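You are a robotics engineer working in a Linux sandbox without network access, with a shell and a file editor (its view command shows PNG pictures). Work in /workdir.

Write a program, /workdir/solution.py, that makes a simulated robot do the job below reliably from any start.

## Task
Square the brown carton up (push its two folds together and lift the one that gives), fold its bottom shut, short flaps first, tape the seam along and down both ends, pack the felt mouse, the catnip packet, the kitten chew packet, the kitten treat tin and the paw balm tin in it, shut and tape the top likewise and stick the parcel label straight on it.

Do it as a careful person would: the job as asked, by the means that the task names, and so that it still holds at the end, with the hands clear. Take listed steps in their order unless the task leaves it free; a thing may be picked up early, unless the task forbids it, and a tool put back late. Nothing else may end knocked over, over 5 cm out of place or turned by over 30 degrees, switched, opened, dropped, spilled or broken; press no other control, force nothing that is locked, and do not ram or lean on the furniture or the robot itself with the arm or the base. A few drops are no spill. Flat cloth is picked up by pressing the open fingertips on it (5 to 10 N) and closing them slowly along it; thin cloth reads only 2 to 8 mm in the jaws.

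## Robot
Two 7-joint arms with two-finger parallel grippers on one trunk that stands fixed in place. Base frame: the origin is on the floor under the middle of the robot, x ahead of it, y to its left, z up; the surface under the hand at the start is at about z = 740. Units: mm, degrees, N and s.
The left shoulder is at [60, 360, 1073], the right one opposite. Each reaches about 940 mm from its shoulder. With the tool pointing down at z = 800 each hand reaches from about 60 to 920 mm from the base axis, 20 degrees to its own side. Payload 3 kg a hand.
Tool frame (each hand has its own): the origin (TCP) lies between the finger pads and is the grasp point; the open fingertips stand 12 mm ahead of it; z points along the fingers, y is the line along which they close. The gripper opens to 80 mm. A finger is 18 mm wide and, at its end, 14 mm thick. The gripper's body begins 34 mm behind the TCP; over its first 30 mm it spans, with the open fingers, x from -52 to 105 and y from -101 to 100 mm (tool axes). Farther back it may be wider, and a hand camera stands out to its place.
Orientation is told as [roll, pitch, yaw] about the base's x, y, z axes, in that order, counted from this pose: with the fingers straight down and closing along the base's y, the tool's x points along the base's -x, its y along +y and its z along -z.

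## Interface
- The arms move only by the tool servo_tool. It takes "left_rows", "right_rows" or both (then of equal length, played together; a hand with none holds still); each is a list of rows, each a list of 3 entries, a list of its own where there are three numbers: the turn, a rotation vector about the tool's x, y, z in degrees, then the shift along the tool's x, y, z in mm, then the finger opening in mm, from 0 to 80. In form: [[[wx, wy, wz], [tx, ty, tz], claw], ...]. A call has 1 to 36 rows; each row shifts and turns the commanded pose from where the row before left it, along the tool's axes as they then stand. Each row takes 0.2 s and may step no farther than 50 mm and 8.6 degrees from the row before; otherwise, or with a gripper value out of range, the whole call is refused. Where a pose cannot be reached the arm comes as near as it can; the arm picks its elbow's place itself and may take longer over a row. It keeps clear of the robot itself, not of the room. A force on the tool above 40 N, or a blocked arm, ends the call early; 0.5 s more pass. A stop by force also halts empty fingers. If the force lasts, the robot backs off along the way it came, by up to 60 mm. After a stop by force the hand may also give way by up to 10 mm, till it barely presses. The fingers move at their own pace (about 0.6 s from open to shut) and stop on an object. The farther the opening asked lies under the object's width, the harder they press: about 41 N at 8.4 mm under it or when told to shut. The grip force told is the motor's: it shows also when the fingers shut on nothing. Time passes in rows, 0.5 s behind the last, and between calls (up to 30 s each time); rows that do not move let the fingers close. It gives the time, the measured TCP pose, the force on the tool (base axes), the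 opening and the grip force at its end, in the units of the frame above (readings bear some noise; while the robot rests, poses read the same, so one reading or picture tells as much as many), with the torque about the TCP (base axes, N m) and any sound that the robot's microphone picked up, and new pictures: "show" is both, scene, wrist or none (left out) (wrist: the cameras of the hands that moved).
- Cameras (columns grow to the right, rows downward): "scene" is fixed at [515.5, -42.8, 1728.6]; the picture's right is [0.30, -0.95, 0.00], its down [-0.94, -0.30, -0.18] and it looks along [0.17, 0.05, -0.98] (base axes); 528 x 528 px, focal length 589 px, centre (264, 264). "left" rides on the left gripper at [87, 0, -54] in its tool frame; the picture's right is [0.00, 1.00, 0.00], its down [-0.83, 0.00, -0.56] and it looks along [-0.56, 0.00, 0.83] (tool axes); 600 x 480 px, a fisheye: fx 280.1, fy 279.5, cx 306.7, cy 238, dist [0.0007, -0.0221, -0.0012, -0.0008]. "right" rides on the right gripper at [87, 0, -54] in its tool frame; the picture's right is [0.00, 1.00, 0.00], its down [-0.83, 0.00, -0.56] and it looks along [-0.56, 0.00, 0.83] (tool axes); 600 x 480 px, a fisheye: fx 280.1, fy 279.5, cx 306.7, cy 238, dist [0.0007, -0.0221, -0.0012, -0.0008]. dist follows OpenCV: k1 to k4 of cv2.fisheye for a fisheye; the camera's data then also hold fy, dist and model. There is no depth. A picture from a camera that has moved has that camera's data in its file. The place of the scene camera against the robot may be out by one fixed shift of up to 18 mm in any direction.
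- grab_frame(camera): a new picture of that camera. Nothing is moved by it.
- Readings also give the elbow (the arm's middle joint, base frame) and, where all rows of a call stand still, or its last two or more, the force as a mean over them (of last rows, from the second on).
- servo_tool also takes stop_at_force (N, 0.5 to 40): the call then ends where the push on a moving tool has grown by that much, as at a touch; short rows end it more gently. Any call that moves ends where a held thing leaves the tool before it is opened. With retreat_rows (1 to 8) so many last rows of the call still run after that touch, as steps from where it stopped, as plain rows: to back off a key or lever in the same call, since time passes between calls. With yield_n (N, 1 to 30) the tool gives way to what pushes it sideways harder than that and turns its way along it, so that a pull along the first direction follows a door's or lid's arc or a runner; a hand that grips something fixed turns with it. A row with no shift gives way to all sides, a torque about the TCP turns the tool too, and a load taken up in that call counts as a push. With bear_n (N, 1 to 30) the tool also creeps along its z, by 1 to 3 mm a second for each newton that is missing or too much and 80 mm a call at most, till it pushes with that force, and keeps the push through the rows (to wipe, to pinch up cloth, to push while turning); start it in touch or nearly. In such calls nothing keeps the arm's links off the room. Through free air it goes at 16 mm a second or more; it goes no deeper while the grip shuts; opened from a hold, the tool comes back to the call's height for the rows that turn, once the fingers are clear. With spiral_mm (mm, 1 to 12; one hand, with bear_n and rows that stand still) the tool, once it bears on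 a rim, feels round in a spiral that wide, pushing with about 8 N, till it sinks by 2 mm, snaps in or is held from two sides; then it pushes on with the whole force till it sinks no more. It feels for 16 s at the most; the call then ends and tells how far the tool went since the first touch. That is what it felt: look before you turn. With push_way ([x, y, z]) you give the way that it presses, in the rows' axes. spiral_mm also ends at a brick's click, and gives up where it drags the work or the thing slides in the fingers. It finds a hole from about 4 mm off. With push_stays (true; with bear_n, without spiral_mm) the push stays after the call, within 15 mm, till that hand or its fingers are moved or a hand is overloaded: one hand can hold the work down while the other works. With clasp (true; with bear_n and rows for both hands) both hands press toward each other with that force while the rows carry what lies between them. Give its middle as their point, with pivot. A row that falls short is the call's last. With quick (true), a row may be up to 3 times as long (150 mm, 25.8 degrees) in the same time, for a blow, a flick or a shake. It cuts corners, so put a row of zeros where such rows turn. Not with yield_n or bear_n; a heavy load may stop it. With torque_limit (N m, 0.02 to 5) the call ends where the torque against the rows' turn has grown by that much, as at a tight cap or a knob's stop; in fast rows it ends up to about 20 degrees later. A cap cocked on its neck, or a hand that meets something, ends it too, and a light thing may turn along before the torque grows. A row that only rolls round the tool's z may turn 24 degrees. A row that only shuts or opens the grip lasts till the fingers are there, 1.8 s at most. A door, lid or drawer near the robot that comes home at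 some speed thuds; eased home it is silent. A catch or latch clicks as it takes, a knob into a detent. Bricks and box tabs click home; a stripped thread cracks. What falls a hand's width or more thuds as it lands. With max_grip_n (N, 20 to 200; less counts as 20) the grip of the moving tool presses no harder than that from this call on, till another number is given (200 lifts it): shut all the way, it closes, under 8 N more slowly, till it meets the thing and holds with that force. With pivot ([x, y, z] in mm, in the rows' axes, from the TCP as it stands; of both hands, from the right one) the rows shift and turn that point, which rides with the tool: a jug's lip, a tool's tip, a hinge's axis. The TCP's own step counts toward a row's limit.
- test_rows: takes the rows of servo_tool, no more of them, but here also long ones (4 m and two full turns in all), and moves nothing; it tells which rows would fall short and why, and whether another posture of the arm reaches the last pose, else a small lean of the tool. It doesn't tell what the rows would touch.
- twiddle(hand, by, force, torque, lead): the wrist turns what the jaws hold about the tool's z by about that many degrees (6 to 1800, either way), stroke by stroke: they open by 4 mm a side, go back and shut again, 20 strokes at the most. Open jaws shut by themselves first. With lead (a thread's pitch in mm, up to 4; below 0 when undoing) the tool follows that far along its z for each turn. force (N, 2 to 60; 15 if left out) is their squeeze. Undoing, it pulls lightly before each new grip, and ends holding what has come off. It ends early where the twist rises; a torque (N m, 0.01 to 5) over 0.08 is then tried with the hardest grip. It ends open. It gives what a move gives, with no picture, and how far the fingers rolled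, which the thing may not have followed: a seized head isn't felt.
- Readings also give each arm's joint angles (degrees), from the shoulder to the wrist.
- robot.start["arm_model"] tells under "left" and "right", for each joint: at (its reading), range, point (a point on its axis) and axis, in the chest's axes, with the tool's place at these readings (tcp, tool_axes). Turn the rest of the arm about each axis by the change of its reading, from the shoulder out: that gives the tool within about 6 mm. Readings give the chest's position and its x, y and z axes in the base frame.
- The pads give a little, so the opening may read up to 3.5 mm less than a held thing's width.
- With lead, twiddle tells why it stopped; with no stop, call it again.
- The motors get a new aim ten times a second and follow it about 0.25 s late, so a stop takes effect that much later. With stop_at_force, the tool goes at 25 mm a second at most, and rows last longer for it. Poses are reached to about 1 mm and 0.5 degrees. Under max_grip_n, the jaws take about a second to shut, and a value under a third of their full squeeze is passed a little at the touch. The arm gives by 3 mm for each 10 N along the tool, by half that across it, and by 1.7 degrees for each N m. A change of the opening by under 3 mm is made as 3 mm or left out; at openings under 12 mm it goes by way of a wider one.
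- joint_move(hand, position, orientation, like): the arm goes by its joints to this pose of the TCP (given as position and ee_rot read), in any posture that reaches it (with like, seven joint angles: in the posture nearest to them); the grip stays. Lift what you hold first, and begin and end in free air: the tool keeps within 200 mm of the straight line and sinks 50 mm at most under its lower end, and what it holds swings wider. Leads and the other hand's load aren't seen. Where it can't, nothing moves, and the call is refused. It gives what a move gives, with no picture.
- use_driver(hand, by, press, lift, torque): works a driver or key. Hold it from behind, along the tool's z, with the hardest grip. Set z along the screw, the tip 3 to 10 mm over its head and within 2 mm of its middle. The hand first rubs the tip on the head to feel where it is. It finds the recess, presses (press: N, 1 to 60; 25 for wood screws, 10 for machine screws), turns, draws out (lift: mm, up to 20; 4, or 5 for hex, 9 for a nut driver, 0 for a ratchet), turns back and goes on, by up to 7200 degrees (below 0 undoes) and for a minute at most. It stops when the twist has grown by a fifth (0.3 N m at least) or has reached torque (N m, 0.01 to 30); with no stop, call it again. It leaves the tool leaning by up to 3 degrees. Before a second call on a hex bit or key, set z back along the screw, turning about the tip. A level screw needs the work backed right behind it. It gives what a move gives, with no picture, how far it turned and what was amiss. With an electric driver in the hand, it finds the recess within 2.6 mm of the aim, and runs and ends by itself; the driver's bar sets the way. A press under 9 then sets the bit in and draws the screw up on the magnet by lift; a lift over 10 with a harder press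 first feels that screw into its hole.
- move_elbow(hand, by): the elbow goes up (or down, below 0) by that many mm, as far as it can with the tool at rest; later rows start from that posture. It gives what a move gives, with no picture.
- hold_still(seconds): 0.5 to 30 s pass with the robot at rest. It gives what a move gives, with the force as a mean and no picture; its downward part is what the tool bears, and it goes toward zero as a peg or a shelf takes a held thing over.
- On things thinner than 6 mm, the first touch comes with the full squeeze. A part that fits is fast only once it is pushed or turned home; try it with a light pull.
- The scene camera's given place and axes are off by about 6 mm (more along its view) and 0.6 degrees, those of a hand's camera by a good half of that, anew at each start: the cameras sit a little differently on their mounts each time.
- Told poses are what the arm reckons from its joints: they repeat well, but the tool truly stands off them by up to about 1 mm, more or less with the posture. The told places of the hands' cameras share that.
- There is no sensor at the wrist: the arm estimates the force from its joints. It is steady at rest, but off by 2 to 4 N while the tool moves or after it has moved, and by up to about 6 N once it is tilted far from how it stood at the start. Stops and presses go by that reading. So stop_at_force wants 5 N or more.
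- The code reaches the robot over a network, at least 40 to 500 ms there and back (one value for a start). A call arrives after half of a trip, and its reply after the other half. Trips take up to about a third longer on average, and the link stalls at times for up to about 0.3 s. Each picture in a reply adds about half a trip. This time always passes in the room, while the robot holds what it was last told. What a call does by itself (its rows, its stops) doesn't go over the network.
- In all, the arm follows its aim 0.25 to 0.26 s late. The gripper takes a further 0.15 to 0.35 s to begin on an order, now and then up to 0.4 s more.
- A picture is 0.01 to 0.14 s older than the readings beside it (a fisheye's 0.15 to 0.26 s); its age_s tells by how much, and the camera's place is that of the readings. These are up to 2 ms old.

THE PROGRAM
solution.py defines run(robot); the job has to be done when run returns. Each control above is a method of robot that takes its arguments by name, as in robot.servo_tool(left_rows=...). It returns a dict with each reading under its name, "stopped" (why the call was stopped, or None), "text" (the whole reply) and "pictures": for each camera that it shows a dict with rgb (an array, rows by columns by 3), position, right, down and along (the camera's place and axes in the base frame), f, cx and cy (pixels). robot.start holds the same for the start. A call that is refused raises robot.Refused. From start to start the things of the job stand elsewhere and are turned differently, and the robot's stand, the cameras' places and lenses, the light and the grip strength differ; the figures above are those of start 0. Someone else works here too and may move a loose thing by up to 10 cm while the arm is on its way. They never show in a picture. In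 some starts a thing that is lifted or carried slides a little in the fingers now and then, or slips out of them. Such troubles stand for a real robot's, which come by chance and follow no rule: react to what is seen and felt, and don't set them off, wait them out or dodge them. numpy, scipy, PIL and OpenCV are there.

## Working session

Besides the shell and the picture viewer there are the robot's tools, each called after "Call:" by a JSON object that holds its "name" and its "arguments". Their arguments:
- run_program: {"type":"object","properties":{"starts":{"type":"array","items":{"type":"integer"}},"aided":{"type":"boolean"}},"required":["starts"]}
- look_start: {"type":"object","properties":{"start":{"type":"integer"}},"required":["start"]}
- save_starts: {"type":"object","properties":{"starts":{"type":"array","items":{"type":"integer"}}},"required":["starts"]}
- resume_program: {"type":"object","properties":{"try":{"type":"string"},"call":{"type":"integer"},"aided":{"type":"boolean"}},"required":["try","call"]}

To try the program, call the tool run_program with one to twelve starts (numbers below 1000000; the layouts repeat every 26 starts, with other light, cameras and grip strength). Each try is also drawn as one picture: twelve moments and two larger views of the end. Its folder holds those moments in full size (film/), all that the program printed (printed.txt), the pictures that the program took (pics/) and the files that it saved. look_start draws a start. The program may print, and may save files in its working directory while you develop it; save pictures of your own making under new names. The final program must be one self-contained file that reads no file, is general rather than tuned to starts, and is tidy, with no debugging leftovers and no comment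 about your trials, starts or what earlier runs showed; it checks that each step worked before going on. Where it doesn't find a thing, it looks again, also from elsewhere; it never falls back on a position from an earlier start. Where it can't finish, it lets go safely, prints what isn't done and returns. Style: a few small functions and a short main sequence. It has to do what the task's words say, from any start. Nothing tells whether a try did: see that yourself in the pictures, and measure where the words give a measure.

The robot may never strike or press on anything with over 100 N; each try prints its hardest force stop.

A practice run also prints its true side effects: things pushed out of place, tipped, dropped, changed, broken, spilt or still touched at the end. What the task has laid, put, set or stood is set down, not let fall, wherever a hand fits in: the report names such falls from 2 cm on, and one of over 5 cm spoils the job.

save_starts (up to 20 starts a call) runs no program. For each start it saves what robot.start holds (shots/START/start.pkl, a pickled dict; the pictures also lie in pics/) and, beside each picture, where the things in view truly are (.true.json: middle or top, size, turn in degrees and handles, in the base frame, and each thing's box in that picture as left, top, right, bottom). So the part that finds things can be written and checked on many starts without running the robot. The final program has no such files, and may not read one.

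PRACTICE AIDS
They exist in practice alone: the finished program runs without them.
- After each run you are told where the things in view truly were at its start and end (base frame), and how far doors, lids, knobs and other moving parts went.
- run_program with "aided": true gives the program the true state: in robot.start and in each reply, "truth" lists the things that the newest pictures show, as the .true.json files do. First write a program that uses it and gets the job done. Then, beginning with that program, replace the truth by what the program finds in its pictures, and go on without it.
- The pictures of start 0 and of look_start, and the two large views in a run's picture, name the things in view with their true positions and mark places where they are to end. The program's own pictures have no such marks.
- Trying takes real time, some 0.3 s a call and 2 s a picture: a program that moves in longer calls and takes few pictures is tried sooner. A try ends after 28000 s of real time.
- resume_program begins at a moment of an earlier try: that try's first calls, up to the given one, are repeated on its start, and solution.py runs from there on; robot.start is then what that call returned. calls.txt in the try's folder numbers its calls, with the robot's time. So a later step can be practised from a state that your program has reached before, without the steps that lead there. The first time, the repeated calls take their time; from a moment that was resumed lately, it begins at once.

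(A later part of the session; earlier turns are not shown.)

Call:
{"name": "resume_program", "arguments": {"try": "093_start60", "call": 20, "aided": true}}

```text
start 60: the program ran to its end; ended at 63 s after 44 calls; force stops 0; side effects: none; picture: runs/094_start60/film.png
truly, at the start (base frame, mm): brown carton middle [739.0, 27.0, 742.0], turned -111.0 degrees; felt mouse middle [711.0, 223.0, 762.0], turned 0.0 degrees; brown carton inside top [702.0, 41.0, 828.0], turned -111.0 degrees; catnip packet middle [886.0, 363.0, 766.0], turned -88.0 degrees; kitten chew packet middle [802.0, 365.0, 767.0], turned -93.0 degrees; kitten treat tin middle [886.0, 243.0, 771.0], turned -90.0 degrees; paw balm tin middle [806.0, 265.0, 764.0], turned -90.0 degrees; parcel label middle [633.0, 347.0, 825.0], turned -90.0 degrees; brown carton back bottom flap middle [596.0, -100.0, 752.0], turned to 0.0 degrees (shut 90.0, open 0.0); brown carton right bottom flap middle [591.0, -125.0, 745.0], turned to -0.0 degrees (shut 90.0, open 0.0); brown carton back wall middle [679.0, -132.0, 752.0], turned to 178.0 degrees (shut 90.0, open 0.0); brown carton back top flap middle [762.0, -163.0, 752.0], turned to 0.0 degrees (shut 90.0, open 0.0); label feeder middle [659.0, 347.0, 787.0], turned -90.0 degrees; brown carton front bottom flap middle [656.0, 59.0, 742.0], turned to 0.0 degrees (shut 90.0, open 0.0); brown carton left bottom flap middle [669.0, 81.0, 749.0], turned to 0.0 degrees (shut 90.0, open 0.0); brown carton left wall middle [748.0, 51.0, 749.0], turned to 2.0 degrees (shut 90.0, open 0.0)
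truly, at the end (base frame, mm): brown carton middle [650.0, -72.0, 742.0], turned -86.0 degrees; felt mouse middle [711.0, 223.0, 762.0], turned 0.0 degrees; brown carton inside top [611.0, -75.0, 828.0], turned -86.0 degrees; catnip packet middle [886.0, 363.0, 766.0], turned -88.0 degrees; kitten chew packet middle [802.0, 365.0, 767.0], turned -93.0 degrees; kitten treat tin middle [886.0, 243.0, 771.0], turned -90.0 degrees; paw balm tin middle [806.0, 265.0, 764.0], turned -90.0 degrees; parcel label middle [633.0, 347.0, 825.0], turned -90.0 degrees; brown carton left wall middle [648.0, -44.0, 765.0], turned to 12.9 degrees (shut 90.0, open 0.0); brown carton left top flap middle [733.0, -38.0, 764.0], turned to 0.1 degrees (shut 90.0, open 0.0); brown carton left bottom flap middle [563.0, -51.0, 765.0], turned to 0.0 degrees (shut 90.0, open 0.0); brown carton front top flap middle [739.0, -65.0, 742.0], turned to 0.7 degrees (shut 90.0, open 0.0); brown carton back wall middle [662.0, -237.0, 784.0], turned to 167.1 degrees (shut 90.0, open 0.0); brown carton right wall middle [664.0, -265.0, 761.0], turned to 12.9 degrees (shut 90.0, open 0.0); brown carton front bottom flap middle [562.0, -78.0, 742.0], turned to 0.7 degrees (shut 90.0, open 0.0); brown carton back bottom flap middle [574.0, -244.0, 783.0], turned to 0.1 degrees (shut 90.0, open 0.0)
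truly, parts that move: brown carton back bottom flap turns from 90 (shut) to 0 (open) degrees: 0 at the start, 0 to 0.1 on the way, 0.1 at the end; brown carton right bottom flap turns from 90 (shut) to 0 (open) degrees: -0 at the start, -0 to -0 on the way, -0 at the end; brown carton back wall turns from 90 (shut) to 0 (open) degrees: 178 at the start, 110.9 to 178 on the way, 167.1 at the end; brown carton back top flap turns from 90 (shut) to 0 (open) degrees: 0 at the start, 0 to 0 on the way, 0 at the end; brown carton front bottom flap turns from 90 (shut) to 0 (open) degrees: 0 at the start, 0 to 1 on the way, 0.7 at the end; brown carton left bottom flap turns from 90 (shut) to 0 (open) degrees: 0 at the start, 0 to 0 on the way, 0 at the end; brown carton left wall turns from 90 (shut) to 0 (open) degrees: 2 at the start, 2 to 69.1 on the way, 12.9 at the end; brown carton left top flap turns from 90 (shut) to 0 (open) degrees: 0 at the start, 0 to 0.1 on the way, 0.1 at the end
[  0.   0.   0.  11.   4. -15.] rise 2.0 z 743.0 yaw 0 R [-8.9  0.4  2.7] L [-8.8 -1.7 12.7] [ 6.3 16.9  2.9] [ -6.7 -20.7   2.6]
[  0.   0.   4.  12.   4. -10.] rise 5.1 z 742.0 yaw 0 R [-9.2  0.6  3.9] L [-8.9 -1.2 11.5] [ 9.1 17.3 -0.4] [ -8.2 -21.3   0.1]
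[ 0.  0. 10. 10.  4. -3.] rise 11.3 z 742.0 yaw 0 R [-8.9  0.3  4.6] L [-9.3 -0.8 11.3] [ 7.3 14.7 -0.8] [ -7.  -17.3   1.4]
[ 0.  0. 20.  8.  4.  0.] rise 23.2 z 742.0 yaw 0 R [-10.    1.2   0.6] L [-9.8 -2.4 10.9] [ 6.  11.8 -2. ] [ -3.5 -11.2   0.7]
[ 0.2  1.  27.5  7.5  4.   0. ] rise 32.3 z 743.0 yaw 0 R [-11.7   1.7  -1.6] L [-10.   -2.6  13.5] [ 3.   7.6 -2.4] [-2.4 -8.2  1.9]
[ 0.3  1.5 31.2  7.2  4.   0. ] rise 36.4 z 744.0 yaw 0 R [-12.7   1.1  -2.5] L [-10.3  -2.2  15.6] [ 3.1  6.5 -2.2] [-1.9 -6.1  1. ]
[ 0.4  2.  35.   7.   4.   0. ] rise 40.9 z 745.0 yaw 0 R [-14.5   1.6  -3.1] L [-9.7 -2.2 17.7] [ 2.5  4.1 -3.1] [-1.6 -6.1  1.8]
[ 0.6  2.  39.5  6.1  4.3  0. ] rise 45.2 z 745.0 yaw 0 R [-15.    4.8  -3.2] L [-10.5  -1.3  17.3] [1.8 2.5 0.7] [-1.1 -4.7 -0.3]
[ 0.8  2.  44.   5.2  4.6  0. ] rise 49.6 z 745.0 yaw 0 R [-14.6   3.2  -1.8] L [-11.5  -2.6  17.6] [ 1.1  2.  -1.7] [ 0.5 -3.6 -1. ]
[ 1.  2. 50.  4.  5.  0.] rise 53.7 z 746.0 yaw 0 R [-12.8   2.4   2.7] L [-11.   -2.6  17.5] [ 0.4  1.  -0.9] [-0.5 -2.1 -0.8]
[ 1.  13.5 55.   3.  10.   2.5] rise 18.4 z 742.0 yaw 4 R [24.  -9.3 93.3] L [ 37.4 -18.1  53.4] [ 0.9  0.4 -1.8] [ 0.  -3.3 -1.1]
```

```bash
cd /workdir && wc -l src/*.py
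```

```text
  190 src/a_base.py
  198 src/b_eyes.py
  406 src/c_carton.py
  147 src/d_tape.py
   65 src/dev.py
  280 src/e_pack.py
   87 src/f_label.py
   81 src/z_main.py
 1454 total
```

```bash
cd /workdir && cat src/a_base.py src/dev.py
```

```text
from collections import namedtuple
from contextlib import suppress
from functools import cache, partial
from types import SimpleNamespace

import cv2
import numpy as np
from scipy.ndimage import gaussian_filter1d
from scipy.spatial.transform import Rotation

# Poses are 4x4 matrices; lengths are in mm, angles in degrees.
X, Y, Z = np.eye(3)
HANDS = ('left', 'right')
TABLE = 740.0
FREE = 32  # The length of a row in free air.


class Trouble(Exception):
    """A step did not work."""


def sin(a):
    return np.sin(np.radians(a))


def cos(a):
    return np.cos(np.radians(a))


def unit(v):
    return np.asarray(v, float) / np.linalg.norm(v)


def frame(point=(0, 0, 0), axes=np.eye(3)):
    pose = np.eye(4)
    pose[:3, :3], pose[:3, 3] = axes, point
    return pose


def shift(x=0.0, y=0.0, z=0.0):
    return frame((x, y, z))


def turn(axis, angle):
    return frame(axes=Rotation.from_rotvec(unit(axis) * angle, degrees=True).as_matrix())


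def level(x, y, z, yaw):
    return shift(x, y, z) @ turn(Z, yaw)


def heading(pose):
    return np.degrees(np.arctan2(pose[1, 0], pose[0, 0]))


def apply(pose, points):
    return np.asarray(points, float) @ pose[:3, :3].T + pose[:3, 3]


def inverse(pose):
    return np.linalg.inv(pose)


def along(base, x=0.0, y=0.0, z=0.0):
    """A shift along the axes of `base`."""
    return frame(base[:3, :3] @ (x, y, z))


def swing(pose):
    return Rotation.from_matrix(pose[:3, :3]).as_rotvec(degrees=True)


def between(a, b, part):
    turned = Rotation.from_rotvec(swing(inverse(a) @ b) * part, degrees=True).as_matrix()
    return frame(a[:3, 3] + (b[:3, 3] - a[:3, 3]) * part, a[:3, :3] @ turned)


def hand(point, pointing=-Z, camera=-X, touch=(0, 0, 0)):
    """The tool pose that puts the tool's own point `touch` at `point`."""
    z = unit(pointing)
    x = unit(camera - z * (z @ camera))
    return frame(point, np.column_stack([x, np.cross(z, x), z])) @ frame(-np.array(touch, float))


TIP, BACK_EDGE = (0, 0, 12), (-9, 0, 12)
DOWN = hand((0, 0, 0))


class Arms:
    """Moves the hands along poses and keeps the newest readings."""

    def __init__(self, robot):
        self.robot, self.last = robot, dict(robot.start)
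        self.claw = {h: min(80.0, self.last[h + '_width']) for h in HANDS}
        self.aim = {h: self.pose(h) for h in HANDS}
        self.camera_offset = {h: np.zeros(3) for h in HANDS}
        self.heard = ''

    def pose(self, h):
        axes = Rotation.from_euler('xyz', self.last[h + '_ee_rot'], degrees=True).as_matrix()
        return frame(self.last[h + '_position'], axes) @ DOWN

    def force(self, h):
        return np.array(self.last[h + '_wrist_force'])

    def width(self, h):
        return self.last[h + '_width']

    def holds(self, h):
        return self.width(h) > self.claw[h] + 1.5

    def call(self, control, **arguments):
        try:
            reply = getattr(self.robot, control)(**arguments)
        except self.robot.Refused as why:
            raise Trouble('the robot refused a move: %s' % why)
        self.last.update(reply)
        self.heard += ''.join(line for line in reply['text'].split('\n') if line.startswith('heard'))
        note(self, reply)  # DEV
        return reply

    def move(self, step=FREE, angle=8, feel=None, grip=None, **ways):
        """Lead each named hand through its list of poses, or of (pose, opening), in step with the other.

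        With `feel` the move ends at a touch of that force, and True tells so."""
        ways = {h: way if isinstance(way, list) else [way] for h, way in ways.items()}
        track = {h: [(self.aim[h], self.claw[h])] for h in ways}
        for i in range(max(map(len, ways.values()))):
            goal = {h: way[min(i, len(way) - 1)] for h, way in ways.items()}
            goal = {h: g if isinstance(g, tuple) else (g, track[h][-1][1]) for h, g in goal.items()}
            gaps = [inverse(track[h][-1][0]) @ goal[h][0] for h in ways]
            count = int(max(max(np.linalg.norm(g[:3, 3]) / step, np.linalg.norm(swing(g)) / angle) for g in gaps) - 1e-6) + 1
            for h in ways:
                start = track[h][-1][0]
                track[h] += [(between(start, goal[h][0], (k + 1) / count), goal[h][1]) for k in range(count)]
        options = {name: value for name, value in (('stop_at_force', feel), ('max_grip_n', grip)) if value}
        for first in range(0, len(track[next(iter(ways))]) - 1, 36):
            for h in ways:
                part = track[h][first:first + 37]
                gaps = [inverse(a[0]) @ b[0] for a, b in zip(part, part[1:])]
                options[h + '_rows'] = [[swing(g).tolist(), g[:3, 3].tolist(), float(p[1])] for g, p in zip(gaps, part[1:])]
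                self.aim[h], self.claw[h] = part[-1]
            reply = self.call('servo_tool', **options)
            if reply['stopped'] or 'short by' in reply['text']:
                self.aim.update({h: self.pose(h) for h in (HANDS if reply['stopped'] else ways)})
                if feel and reply['stopped']:
                    return True
                raise Trouble(reply['stopped'] or 'a pose was out of reach')
        return False

    def go(self, step=FREE, **ways):
        """Move through free air; there the readings tell where the hands are really aimed."""
        self.move(step, **ways)
        for h in ways:
            self.aim[h] = frame(self.pose(h)[:3, 3], between(self.aim[h], self.pose(h), 0.5)[:3, :3])

    def travel(self, h, pose, opening=None, step=FREE):
        """Go to a pose with the fingers downward, turning the way round that the wrist allows."""
        stop = -55 if h == 'left' else 55
        old, new = [(heading(p) - stop) % 360 + stop for p in (self.aim[h], pose)]
        half = level(*(self.aim[h] + pose)[:3, 3] / 2, (old + new) / 2) @ turn(X, 180)
        way = [half, pose] if abs(new - old) > 150 else [pose]
        self.go(step, **{h: [(p, self.claw[h] if opening is None else opening) for p in way]})

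    def nudge(self, step=FREE, **offsets):
        self.move(step, **{h: frame(offset) @ self.aim[h] for h, offset in offsets.items()})

    def touch(self, h, reach, press=0.0):
        """Sink slowly by `reach` at the most, till the hand meets something, and then by `press` more."""
        if not self.move(1.5, feel=5, **{h: shift(z=-reach) @ self.aim[h]}):
            raise Trouble('the hand met nothing where it should have')
        if press:
            self.nudge(2, **{h: -press * Z})

    def jaws(self, h, opening, grip=None):
        """Open or shut a hand, wait for the fingers to come to rest and tell how far apart they are."""
        for _ in range(5):
            before = self.width(h)
            self.move(grip=grip, **{h: (self.aim[h], opening)})
            if abs(self.width(h) - before) < 0.5 or abs(self.width(h) - opening) < 0.7:
                break
        return self.width(h)

    def jump(self, h, pose, posture):
        """Go through free air by the joints, into the posture nearest to the given one."""
        angles = Rotation.from_matrix((pose @ DOWN)[:3, :3]).as_euler('xyz', degrees=True)
        self.call('joint_move', hand=h, position=pose[:3, 3].tolist(), orientation=angles.tolist(), like=list(posture))
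        self.aim[h] = self.pose(h)


import pickle, warnings, sys, traceback, builtins
warnings.simplefilter('ignore')
np.set_printoptions(precision=1, suppress=True, linewidth=200)
TIGHT = {}; COUNT = [0]; SAVED = [0]; QUALITY = [0]; FITS = []; SEEN = {'truth': {}, 'pics': {}, 'poses': {}}
LOG = open('log.txt', 'w')
def print(*a, loud=False):
    builtins.print(*a, file=LOG, flush=True)
    if loud or str(a[0]).startswith(('Not done', 'The parcel')): builtins.print(*a)
def note(a, rep):
    COUNT[0] += 1
    if rep.get('pictures'):
        SEEN['truth'].update({e['name']: e for e in rep.get('truth', [])})
        for h, p in rep['pictures'].items(): SEEN['pics'][h] = dict(p, rgb=cv2.imencode('.png', p['rgb'])[1]); SEEN['poses'][h] = a.pose(h) if h in HANDS else None
    for h in HANDS:
        q = np.array(a.last[h + '_joint angles']); m = np.minimum(q - (-164, -99, -164, 6, -164, -33, -209), (164, 99, 164, 174, 164, 179, 119) - q)
        key = (h, m.argmin()) if m.min() < 8 else None
        if key and key != TIGHT.get(h): print('   #%d tight %s' % (COUNT[0], h), q.round().astype(int), [f.name for f in traceback.extract_stack() if f.name not in ('call', 'move', 'go', 'note', 'nudge', 'to')][-1])
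        TIGHT[h] = key
    for l in rep.get('text', '').split('\n'):
        if l.strip() and not l.startswith(('clock', 'left_', 'right_', 'chest', 'stops so far', 'left joints', 'right joints', 'hardest press', 'heard: rip', 'taken')) and '.png' not in l and 'as much as was asked' not in l: print('   #%d NOTE' % COUNT[0], l[:200])
def show(a, tag='', hs=HANDS, q=False):
    print(tag, '#%d t=%.0f' % (COUNT[0], a.last['clock']), *['%s%s F%s w%.0f%s' % (h[0], a.pose(h)[:3, 3], a.force(h), a.width(h), ' q%s' % np.round(a.last[h + '_joint angles']).astype(int) if q else '') for h in hs])
def tbox(T):
    c = T['brown carton']; yaw = (c['yaw'] + 90) % 180 - 90; F = level(*c['centre'], yaw)
    W = {k.split()[2]: apply(inverse(F), e['centre']) for k, e in T.items() if k.endswith('wall')}
    if 'back' in W: sk = np.degrees(np.arcsin(W['back'][0] / 170))
    elif W: w = next(iter(W.values())); sk = np.degrees(np.arcsin((w[0] - np.sign(w[0]) * 111.8) / 85))
    else: sk = 0
    return np.array([*apply(F, (85 * sin(sk), 85 * cos(sk) + 1.8, 0))[:2], yaw, sk])
def tflaps(T):
    return ' '.join('%s%d' % (''.join(w[0] for w in k.split()[2:4]), e['now']) for k, e in sorted(T.items()) if k.endswith('flap') and 'now' in e)
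def report(a, name, found):
    T = SEEN['truth']; SAVED[0] += 1; err = ''
    if hasattr(found, 'top'): found = found.top
    if found is not None and np.ndim(found) == 2: found = np.array(spot(found))
    try:
        if name == 'carton': err = '%s %s' % (found[:4] - tbox(T), tflaps(T))
        elif name == 'lying carton': c = T['brown carton']; err = found[:3] - (*c['centre'][:2], c['yaw'] + 90)
        elif name == 'carton on its end': err = left_flap_tip(on_end_wall(*found), found[3], found[2])[:3, 3] + 43.3 * X - T['brown carton back top flap']['centre']
        elif name == 'tape gun': g = T['blue tape gun']; err = (level(*found[:2], 0, found[2]) @ shift(-141.5, 50.5))[:2, 3] - g['centre'][:2]
        elif name.startswith('label'): err = found[:2] - T['parcel label']['centre'][:2]
        elif name in T: err = found[:2] - T[name]['centre'][:2]
    except Exception: pass
    print('SEE %d #%d t=%.0f %s %s q%.2f err %s' % (SAVED[0], COUNT[0], a.last['clock'], name, found, QUALITY[0], err), *(sorted(FITS, key=lambda f: -f[4])[:2] if name.endswith(('tin', 'packet')) else ()), 'tilt %d' % T[name]['tilt'] if T.get(name, {}).get('tilt') else ''); FITS.clear()
    pickle.dump(dict(SEEN, tag=name, found=found, offset=a.camera_offset, width={h: a.width(h) for h in HANDS}), open('v%03d_%s.pkl' % (SAVED[0], name.split()[-1]), 'wb'))
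    LAST[0] = T; QUALITY[0] = 0
    for k in SEEN: SEEN[k] = {}
LAST = [{}]
def packed(a, box):
    print('   packed', *['%s%s y%d t%d' % (g.name.split()[-2], apply(inverse(box), LAST[0][g.name]['centre']).round(), LAST[0][g.name]['yaw'], LAST[0][g.name].get('tilt', 0)) for g in GOODS if g.name in LAST[0] and LAST[0][g.name]['centre'][1] < 50])
def fail(a, why):
    print('FAILED #%d t=%.0f' % (COUNT[0], a.last['clock']), str(why)[:90], '|', ' < '.join('%s:%d' % (f.name, f.lineno) for f in traceback.extract_tb(why.__traceback__)[:0:-1]), loud=True)
    show(a, 'end', q=True)
    for cam in HANDS + ('scene',): a.call('grab_frame', camera=cam)
    report(a, 'failed', None)
def peek(a, tag, cams=('scene',)):
    for c in cams: a.call('grab_frame', camera=c)
    T = SEEN['truth']
    if 'brown carton' not in T: return report(a, tag, None)
    box = tbox(T); L = T.get('parcel label')
    print('peek', tag, box, L and (apply(inverse(level(*box[:2], 834.3, box[2])), L['centre']), L['yaw'] - box[2] + 90, L.get('tilt')), *['%s F%s w%.1f' % (h[0], a.force(h), a.width(h)) for h in HANDS], loud=tag == 'labelled')
    report(a, tag, None)
def checkpoint(a, work, name):
    state = {k: tuple(v) if isinstance(v, tuple) else v for k, v in vars(work).items()}
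    pickle.dump((name, state, a.camera_offset, a.claw), open('ck%d.pkl' % COUNT[0], 'wb')); print('STEP #%d t=%.0f %s' % (COUNT[0], a.last['clock'], name))
```

```bash
cd /workdir && cat src/b_eyes.py
```

```text
# Seeing. A model is a function of a few numbers that gives a thing's edges and the blocks that may hide them.
# A block is a frame with half sizes.
def grid(*sides):
    return np.stack(np.meshgrid(*sides, indexing='ij'), -1).reshape(-1, len(sides))


TABLE_TOP = grid(range(440, 1040, 2), range(-640, 560, 2), (TABLE,)).reshape(300, -1, 3)
CORNERS = grid((-1, 1), (-1, 1), (-1, 1))
BLOCK_EDGES = np.array([(a, b) for a in CORNERS for b in CORNERS if (b - a).sum() == np.abs(b - a).sum() == 2])


def solid(*blocks):
    return np.vstack([apply(middle, BLOCK_EDGES * half) for middle, half in blocks]), blocks


def ring(middle, radius, step=20):
    points = apply(middle, [(radius * cos(a), radius * sin(a), 0) for a in range(0, 361, step)])
    return np.stack([points[:-1], points[1:]], 1)


def gap(points, blocks):
    """How near the points come to any of the blocks; below 0 they are inside one."""
    outside = [np.abs(apply(inverse(middle), points)) - half for middle, half in blocks]
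    return min((np.linalg.norm(np.maximum(out, 0), axis=1) + np.minimum(out.max(1), 0)).min() for out in outside)


def hand_outline(pose, opening):
    out = opening / 2 + 14
    return apply(pose, np.vstack([grid((-9, 9), (-out, -out + 14, out - 14, out), (12, -10)), grid((-9, 9), (-out - 10, out + 10), (-20,)),
                                  grid((-31, 0, 31), np.linspace(-102, 102, 13), (-34, -60, -90)), grid((-60, 74, 108), (-15, 15), (-41, -75)),
                                  grid((-50, 0, 50), (-50, 0, 50), (-113, -160, -210))]))


class View:
    """A picture of a hand's fisheye camera, which sits `offset` from its told place (tool axes)."""

    def __init__(self, picture, tool, offset=np.zeros(3)):
        self.lens, self.tool = picture, tool
        u, _, v = np.linalg.svd([picture['right'], picture['down'], picture['along']])
        self.axes, self.place = u @ v, picture['position'] + tool[:3, :3] @ offset
        self.tone = cv2.GaussianBlur(np.log(np.ascontiguousarray(picture['rgb'], np.float32) + 10), (0, 0), 0.7)

    def project(self, points):
        x, y, z = np.moveaxis((points - self.place) @ self.axes.T, -1, 0)
        radius = np.hypot(x, y) + 1e-9
        angle = np.minimum(np.arctan2(radius, z), 1.6)
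        scale = angle * np.polyval([*self.lens['dist'][::-1], 1], angle ** 2) / radius
        return np.stack([self.lens['cx'] + self.lens['f'] * x * scale, self.lens['cy'] + self.lens['fy'] * y * scale], -1)

    def sees(self, points, blocks=()):
        pixels = self.project(points)
        seen = (np.linalg.norm(pixels - (self.lens['cx'], self.lens['cy']), axis=-1) < 285) & (4 < pixels[..., 1]) & (pixels[..., 1] < 405)
        for middle, half in blocks:
            eye = apply(inverse(middle), self.place)
            way = apply(inverse(middle), points) - eye + 1e-9
            near, far = np.sort([(side * (np.array(half) - 0.1) - eye) / way for side in (-1, 1)], axis=0)
            seen &= ~((near.max(-1) < far.min(-1)) & (near.max(-1) < 1))
        return seen

    def pale(self, points):
        """Whether the points look much paler than the picture as a whole."""
        return np.median(sample(self.tone, self.project(points))[:, 2]) > np.median(self.tone[100:400, 150:450, 2]) + 0.4

    def tints(self, points):
        return sample(self.tone, self.project(points)) @ ((1, 0), (-1, -1), (0, 1))

    def shows(self, colour, points, ground=TABLE_TOP[::6, ::6]):
        """A colour is the least and the most of red and of blue over green, counted from what most of the ground looks like."""
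        tints = self.tints(points) - np.median(self.tints(ground)[self.sees(ground)], axis=0)
        return ((colour[0] < tints) & (tints < colour[1])).all(-1) & self.sees(points)

    def patches(self, colour, z):
        """The patches of a colour at a height over the table, largest first: x, y, direction, length and width."""
        mask = np.uint8(self.shows(colour, TABLE_TOP + (z - TABLE) * Z))
        for step, size in ((cv2.MORPH_CLOSE, 9), (cv2.MORPH_OPEN, 7)):
            mask = cv2.morphologyEx(mask, step, cv2.getStructuringElement(cv2.MORPH_ELLIPSE, (size, size)))
        found = []
        for outline in sorted(cv2.findContours(mask, cv2.RETR_EXTERNAL, cv2.CHAIN_APPROX_NONE)[0], key=cv2.contourArea, reverse=True):
            (column, row), (across, down), angle = cv2.minAreaRect(outline)
            found.append((440 + 2 * row, 2 * column - 640, 90 * (across > down) - angle, 2 * max(across, down), 2 * min(across, down)))
        return found


def sample(image, pixels):
    rows = pixels.astype(np.float32).reshape(len(pixels), -1, 2)
    return cv2.remap(image, rows, None, cv2.INTER_LINEAR, borderMode=cv2.BORDER_REPLICATE).reshape(*pixels.shape[:-1], 3)


def edge_profiles(views, model, numbers, spread, reach=60):
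    """For each visible piece of the model's edges: how strong an edge the picture has at each distance beside it,
    and by how many pixels the piece moves for a change of each number by its spread."""
    edges, blocks = model(*numbers)
    counts = np.round(np.linalg.norm(edges[:, 1] - edges[:, 0], axis=1) / 15 + 0.15).astype(int)
    which = np.repeat(range(len(edges)), counts)
    parts = (np.concatenate([np.arange(n) for n in counts])[:, None] + np.linspace(0.1, 0.9, 5)) / counts[which, None]

    def pieces(edges):
        return edges[which, :1] + parts[..., None] * (edges[which, 1:] - edges[which, :1])

    points, moved = pieces(edges), np.array([pieces(model(*numbers + step)[0])[:, 2] for step in np.diag(spread) / 20])
    profiles, slopes = [np.zeros((0, 2 * reach + 1))], [np.zeros((0, len(numbers)))]
    for view in views:
        pixels = view.project(points)
        run = pixels[:, -1] - pixels[:, 0]
        length = np.linalg.norm(run, axis=1)
        seen = view.sees(points[:, 2], blocks) & (length > 4)
        if seen.any():
            normal = run[seen, ::-1] * (1, -1) / length[seen, None]
            strips = sample(view.tone, pixels[seen, :, None] + np.arange(-reach - 1, reach + 2)[:, None] * normal[:, None, None]).mean(1)
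            contrast = np.linalg.norm(strips[:, 2:] - strips[:, :-2], axis=2)
            profiles.append(contrast / (contrast + 0.12))
            slopes.append(20 * np.einsum('kpi,pi->pk', view.project(moved[:, seen]) - pixels[seen, 2], normal))
    return np.vstack(profiles), np.vstack(slopes)


def fit(views, model, guess, spread, scales=(1, 0.5, 0.25, 0.1)):
    """The numbers near `guess` at which the model's edges lie best on those in the pictures, and how well they do."""
    numbers, spread, chance = np.array(guess, float), np.array(spread, float), np.random.default_rng(0)
    fewest = max(4, len(model(*numbers)[0]) / 3)
    for scale in scales:
        profiles, slopes = edge_profiles(views, model, numbers, spread)
        if len(profiles) < fewest:
            return numbers, 0.0
        rows, reach = np.arange(len(profiles)) * profiles.shape[1], profiles.shape[1] // 2
        profiles -= gaussian_filter1d(profiles, 6)
        middle, width = np.zeros(len(numbers)), np.full(len(numbers), float(scale))
        for _ in range(8):
            soft = gaussian_filter1d(profiles, np.clip(np.median(np.linalg.norm(slopes * width, axis=1)) / 4, 0.5, 2.5))
            steps = middle + width * chance.normal(size=(1000, len(numbers)))
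            places = np.clip(np.rint(steps @ slopes.T).astype(int), -reach, reach) + reach + rows
            scores = soft.take(places).mean(1) - 0.002 * (((numbers - guess) / spread + steps) ** 2).sum(1)
            best = steps[np.argsort(-scores)[:30]]
            middle, width = best.mean(0), 0.2 * width + 0.9 * best.std(0)
        numbers = numbers + middle * spread
    return numbers, scores.max()


def best_fit(views, model, guesses, spread):
    rough = max((fit(views, model, guess, spread, (1, 0.4)) for guess in guesses), key=lambda found: found[1])
    return fit(views, model, rough[0], np.array(spread) / 3)


def around(guess, offsets):
    return guess + np.pad(offsets, ((0, 0), (0, len(guess) - 3)))


def locate(views, model, guesses, spread, sure, loose=True):
    """Fit a model whose first numbers are x, y and yaw; unless a loose thing surely is near a guess, search all round."""
    def search(offsets, spread):
        return best_fit(views, model, np.vstack([around(guess, offsets) for guess in guesses]), spread)

    found = search(np.vstack([CORNERS[[0, 3, 5, 6]], [0, 0, 0]]) * spread[:3], spread)
    if loose and found[1] < sure:
        steps = range(-90, 91, 45)
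        wide = search(grid(steps, steps, (-16, 0, 16)), (20, 20, 7, *spread[3:]))
        print('   wide search', found, wide)  # DEV
        found = wide if wide[1] > 1.2 * found[1] else found
    QUALITY[0] = found[1]  # DEV
    return found[0] if found[1] > 0.7 * sure else None


def look(arms, h):
    return View(arms.call('grab_frame', camera=h)['pictures'][h], arms.pose(h), arms.camera_offset[h])


def find(arms, name, finder, free, busy=()):
    """What `finder` makes of the hands' views; if it finds nothing, the free hands look again from elsewhere."""
    home = {h: arms.aim[h] for h in free}
    for offset in ((0, 0, 0), (-30, 0, 40), (30, 0, 70)):
        if any(offset):
            arms.go(**{h: frame(offset) @ home[h] for h in free})
        found = finder([look(arms, h) for h in free + busy])
        report(arms, name, found)  # DEV
        if found is not None:
            if any(offset):
                arms.go(**home)
            return found
    raise Trouble('the %s cannot be found' % name)


def home_in(thing, hover, see, place=lambda thing: thing):
    """Hover at a thing until a look from there finds it unmoved."""
    for _ in range(4):
        hover(thing)
        before, thing = thing, see(thing)
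        if np.linalg.norm((place(thing) - place(before))[:3, 3]) < 12:
            return thing
    raise Trouble('a thing does not stay where it is')


def calibrate(arms, h):
    """Tell where a camera really sits from where it sees the dark pads of its open jaws."""
    corners = [(9, 40.5, 8.6), (9, 49, 8.6), (9, 49, 1.5), (9, 49, -5.6), (0.5, 49, -5.6), (-7, 49, -5.6)]
    edges = np.array([np.array(pair) * (1, side, 1) for pair in zip(corners, corners[1:]) for side in (1, -1)])
    picture = arms.call('grab_frame', camera=h)['pictures'][h]
    return best_fit([View(picture, arms.pose(h))], lambda *offset: (apply(arms.pose(h), edges - offset), ()), 4 * CORNERS, (4, 4, 4))
```

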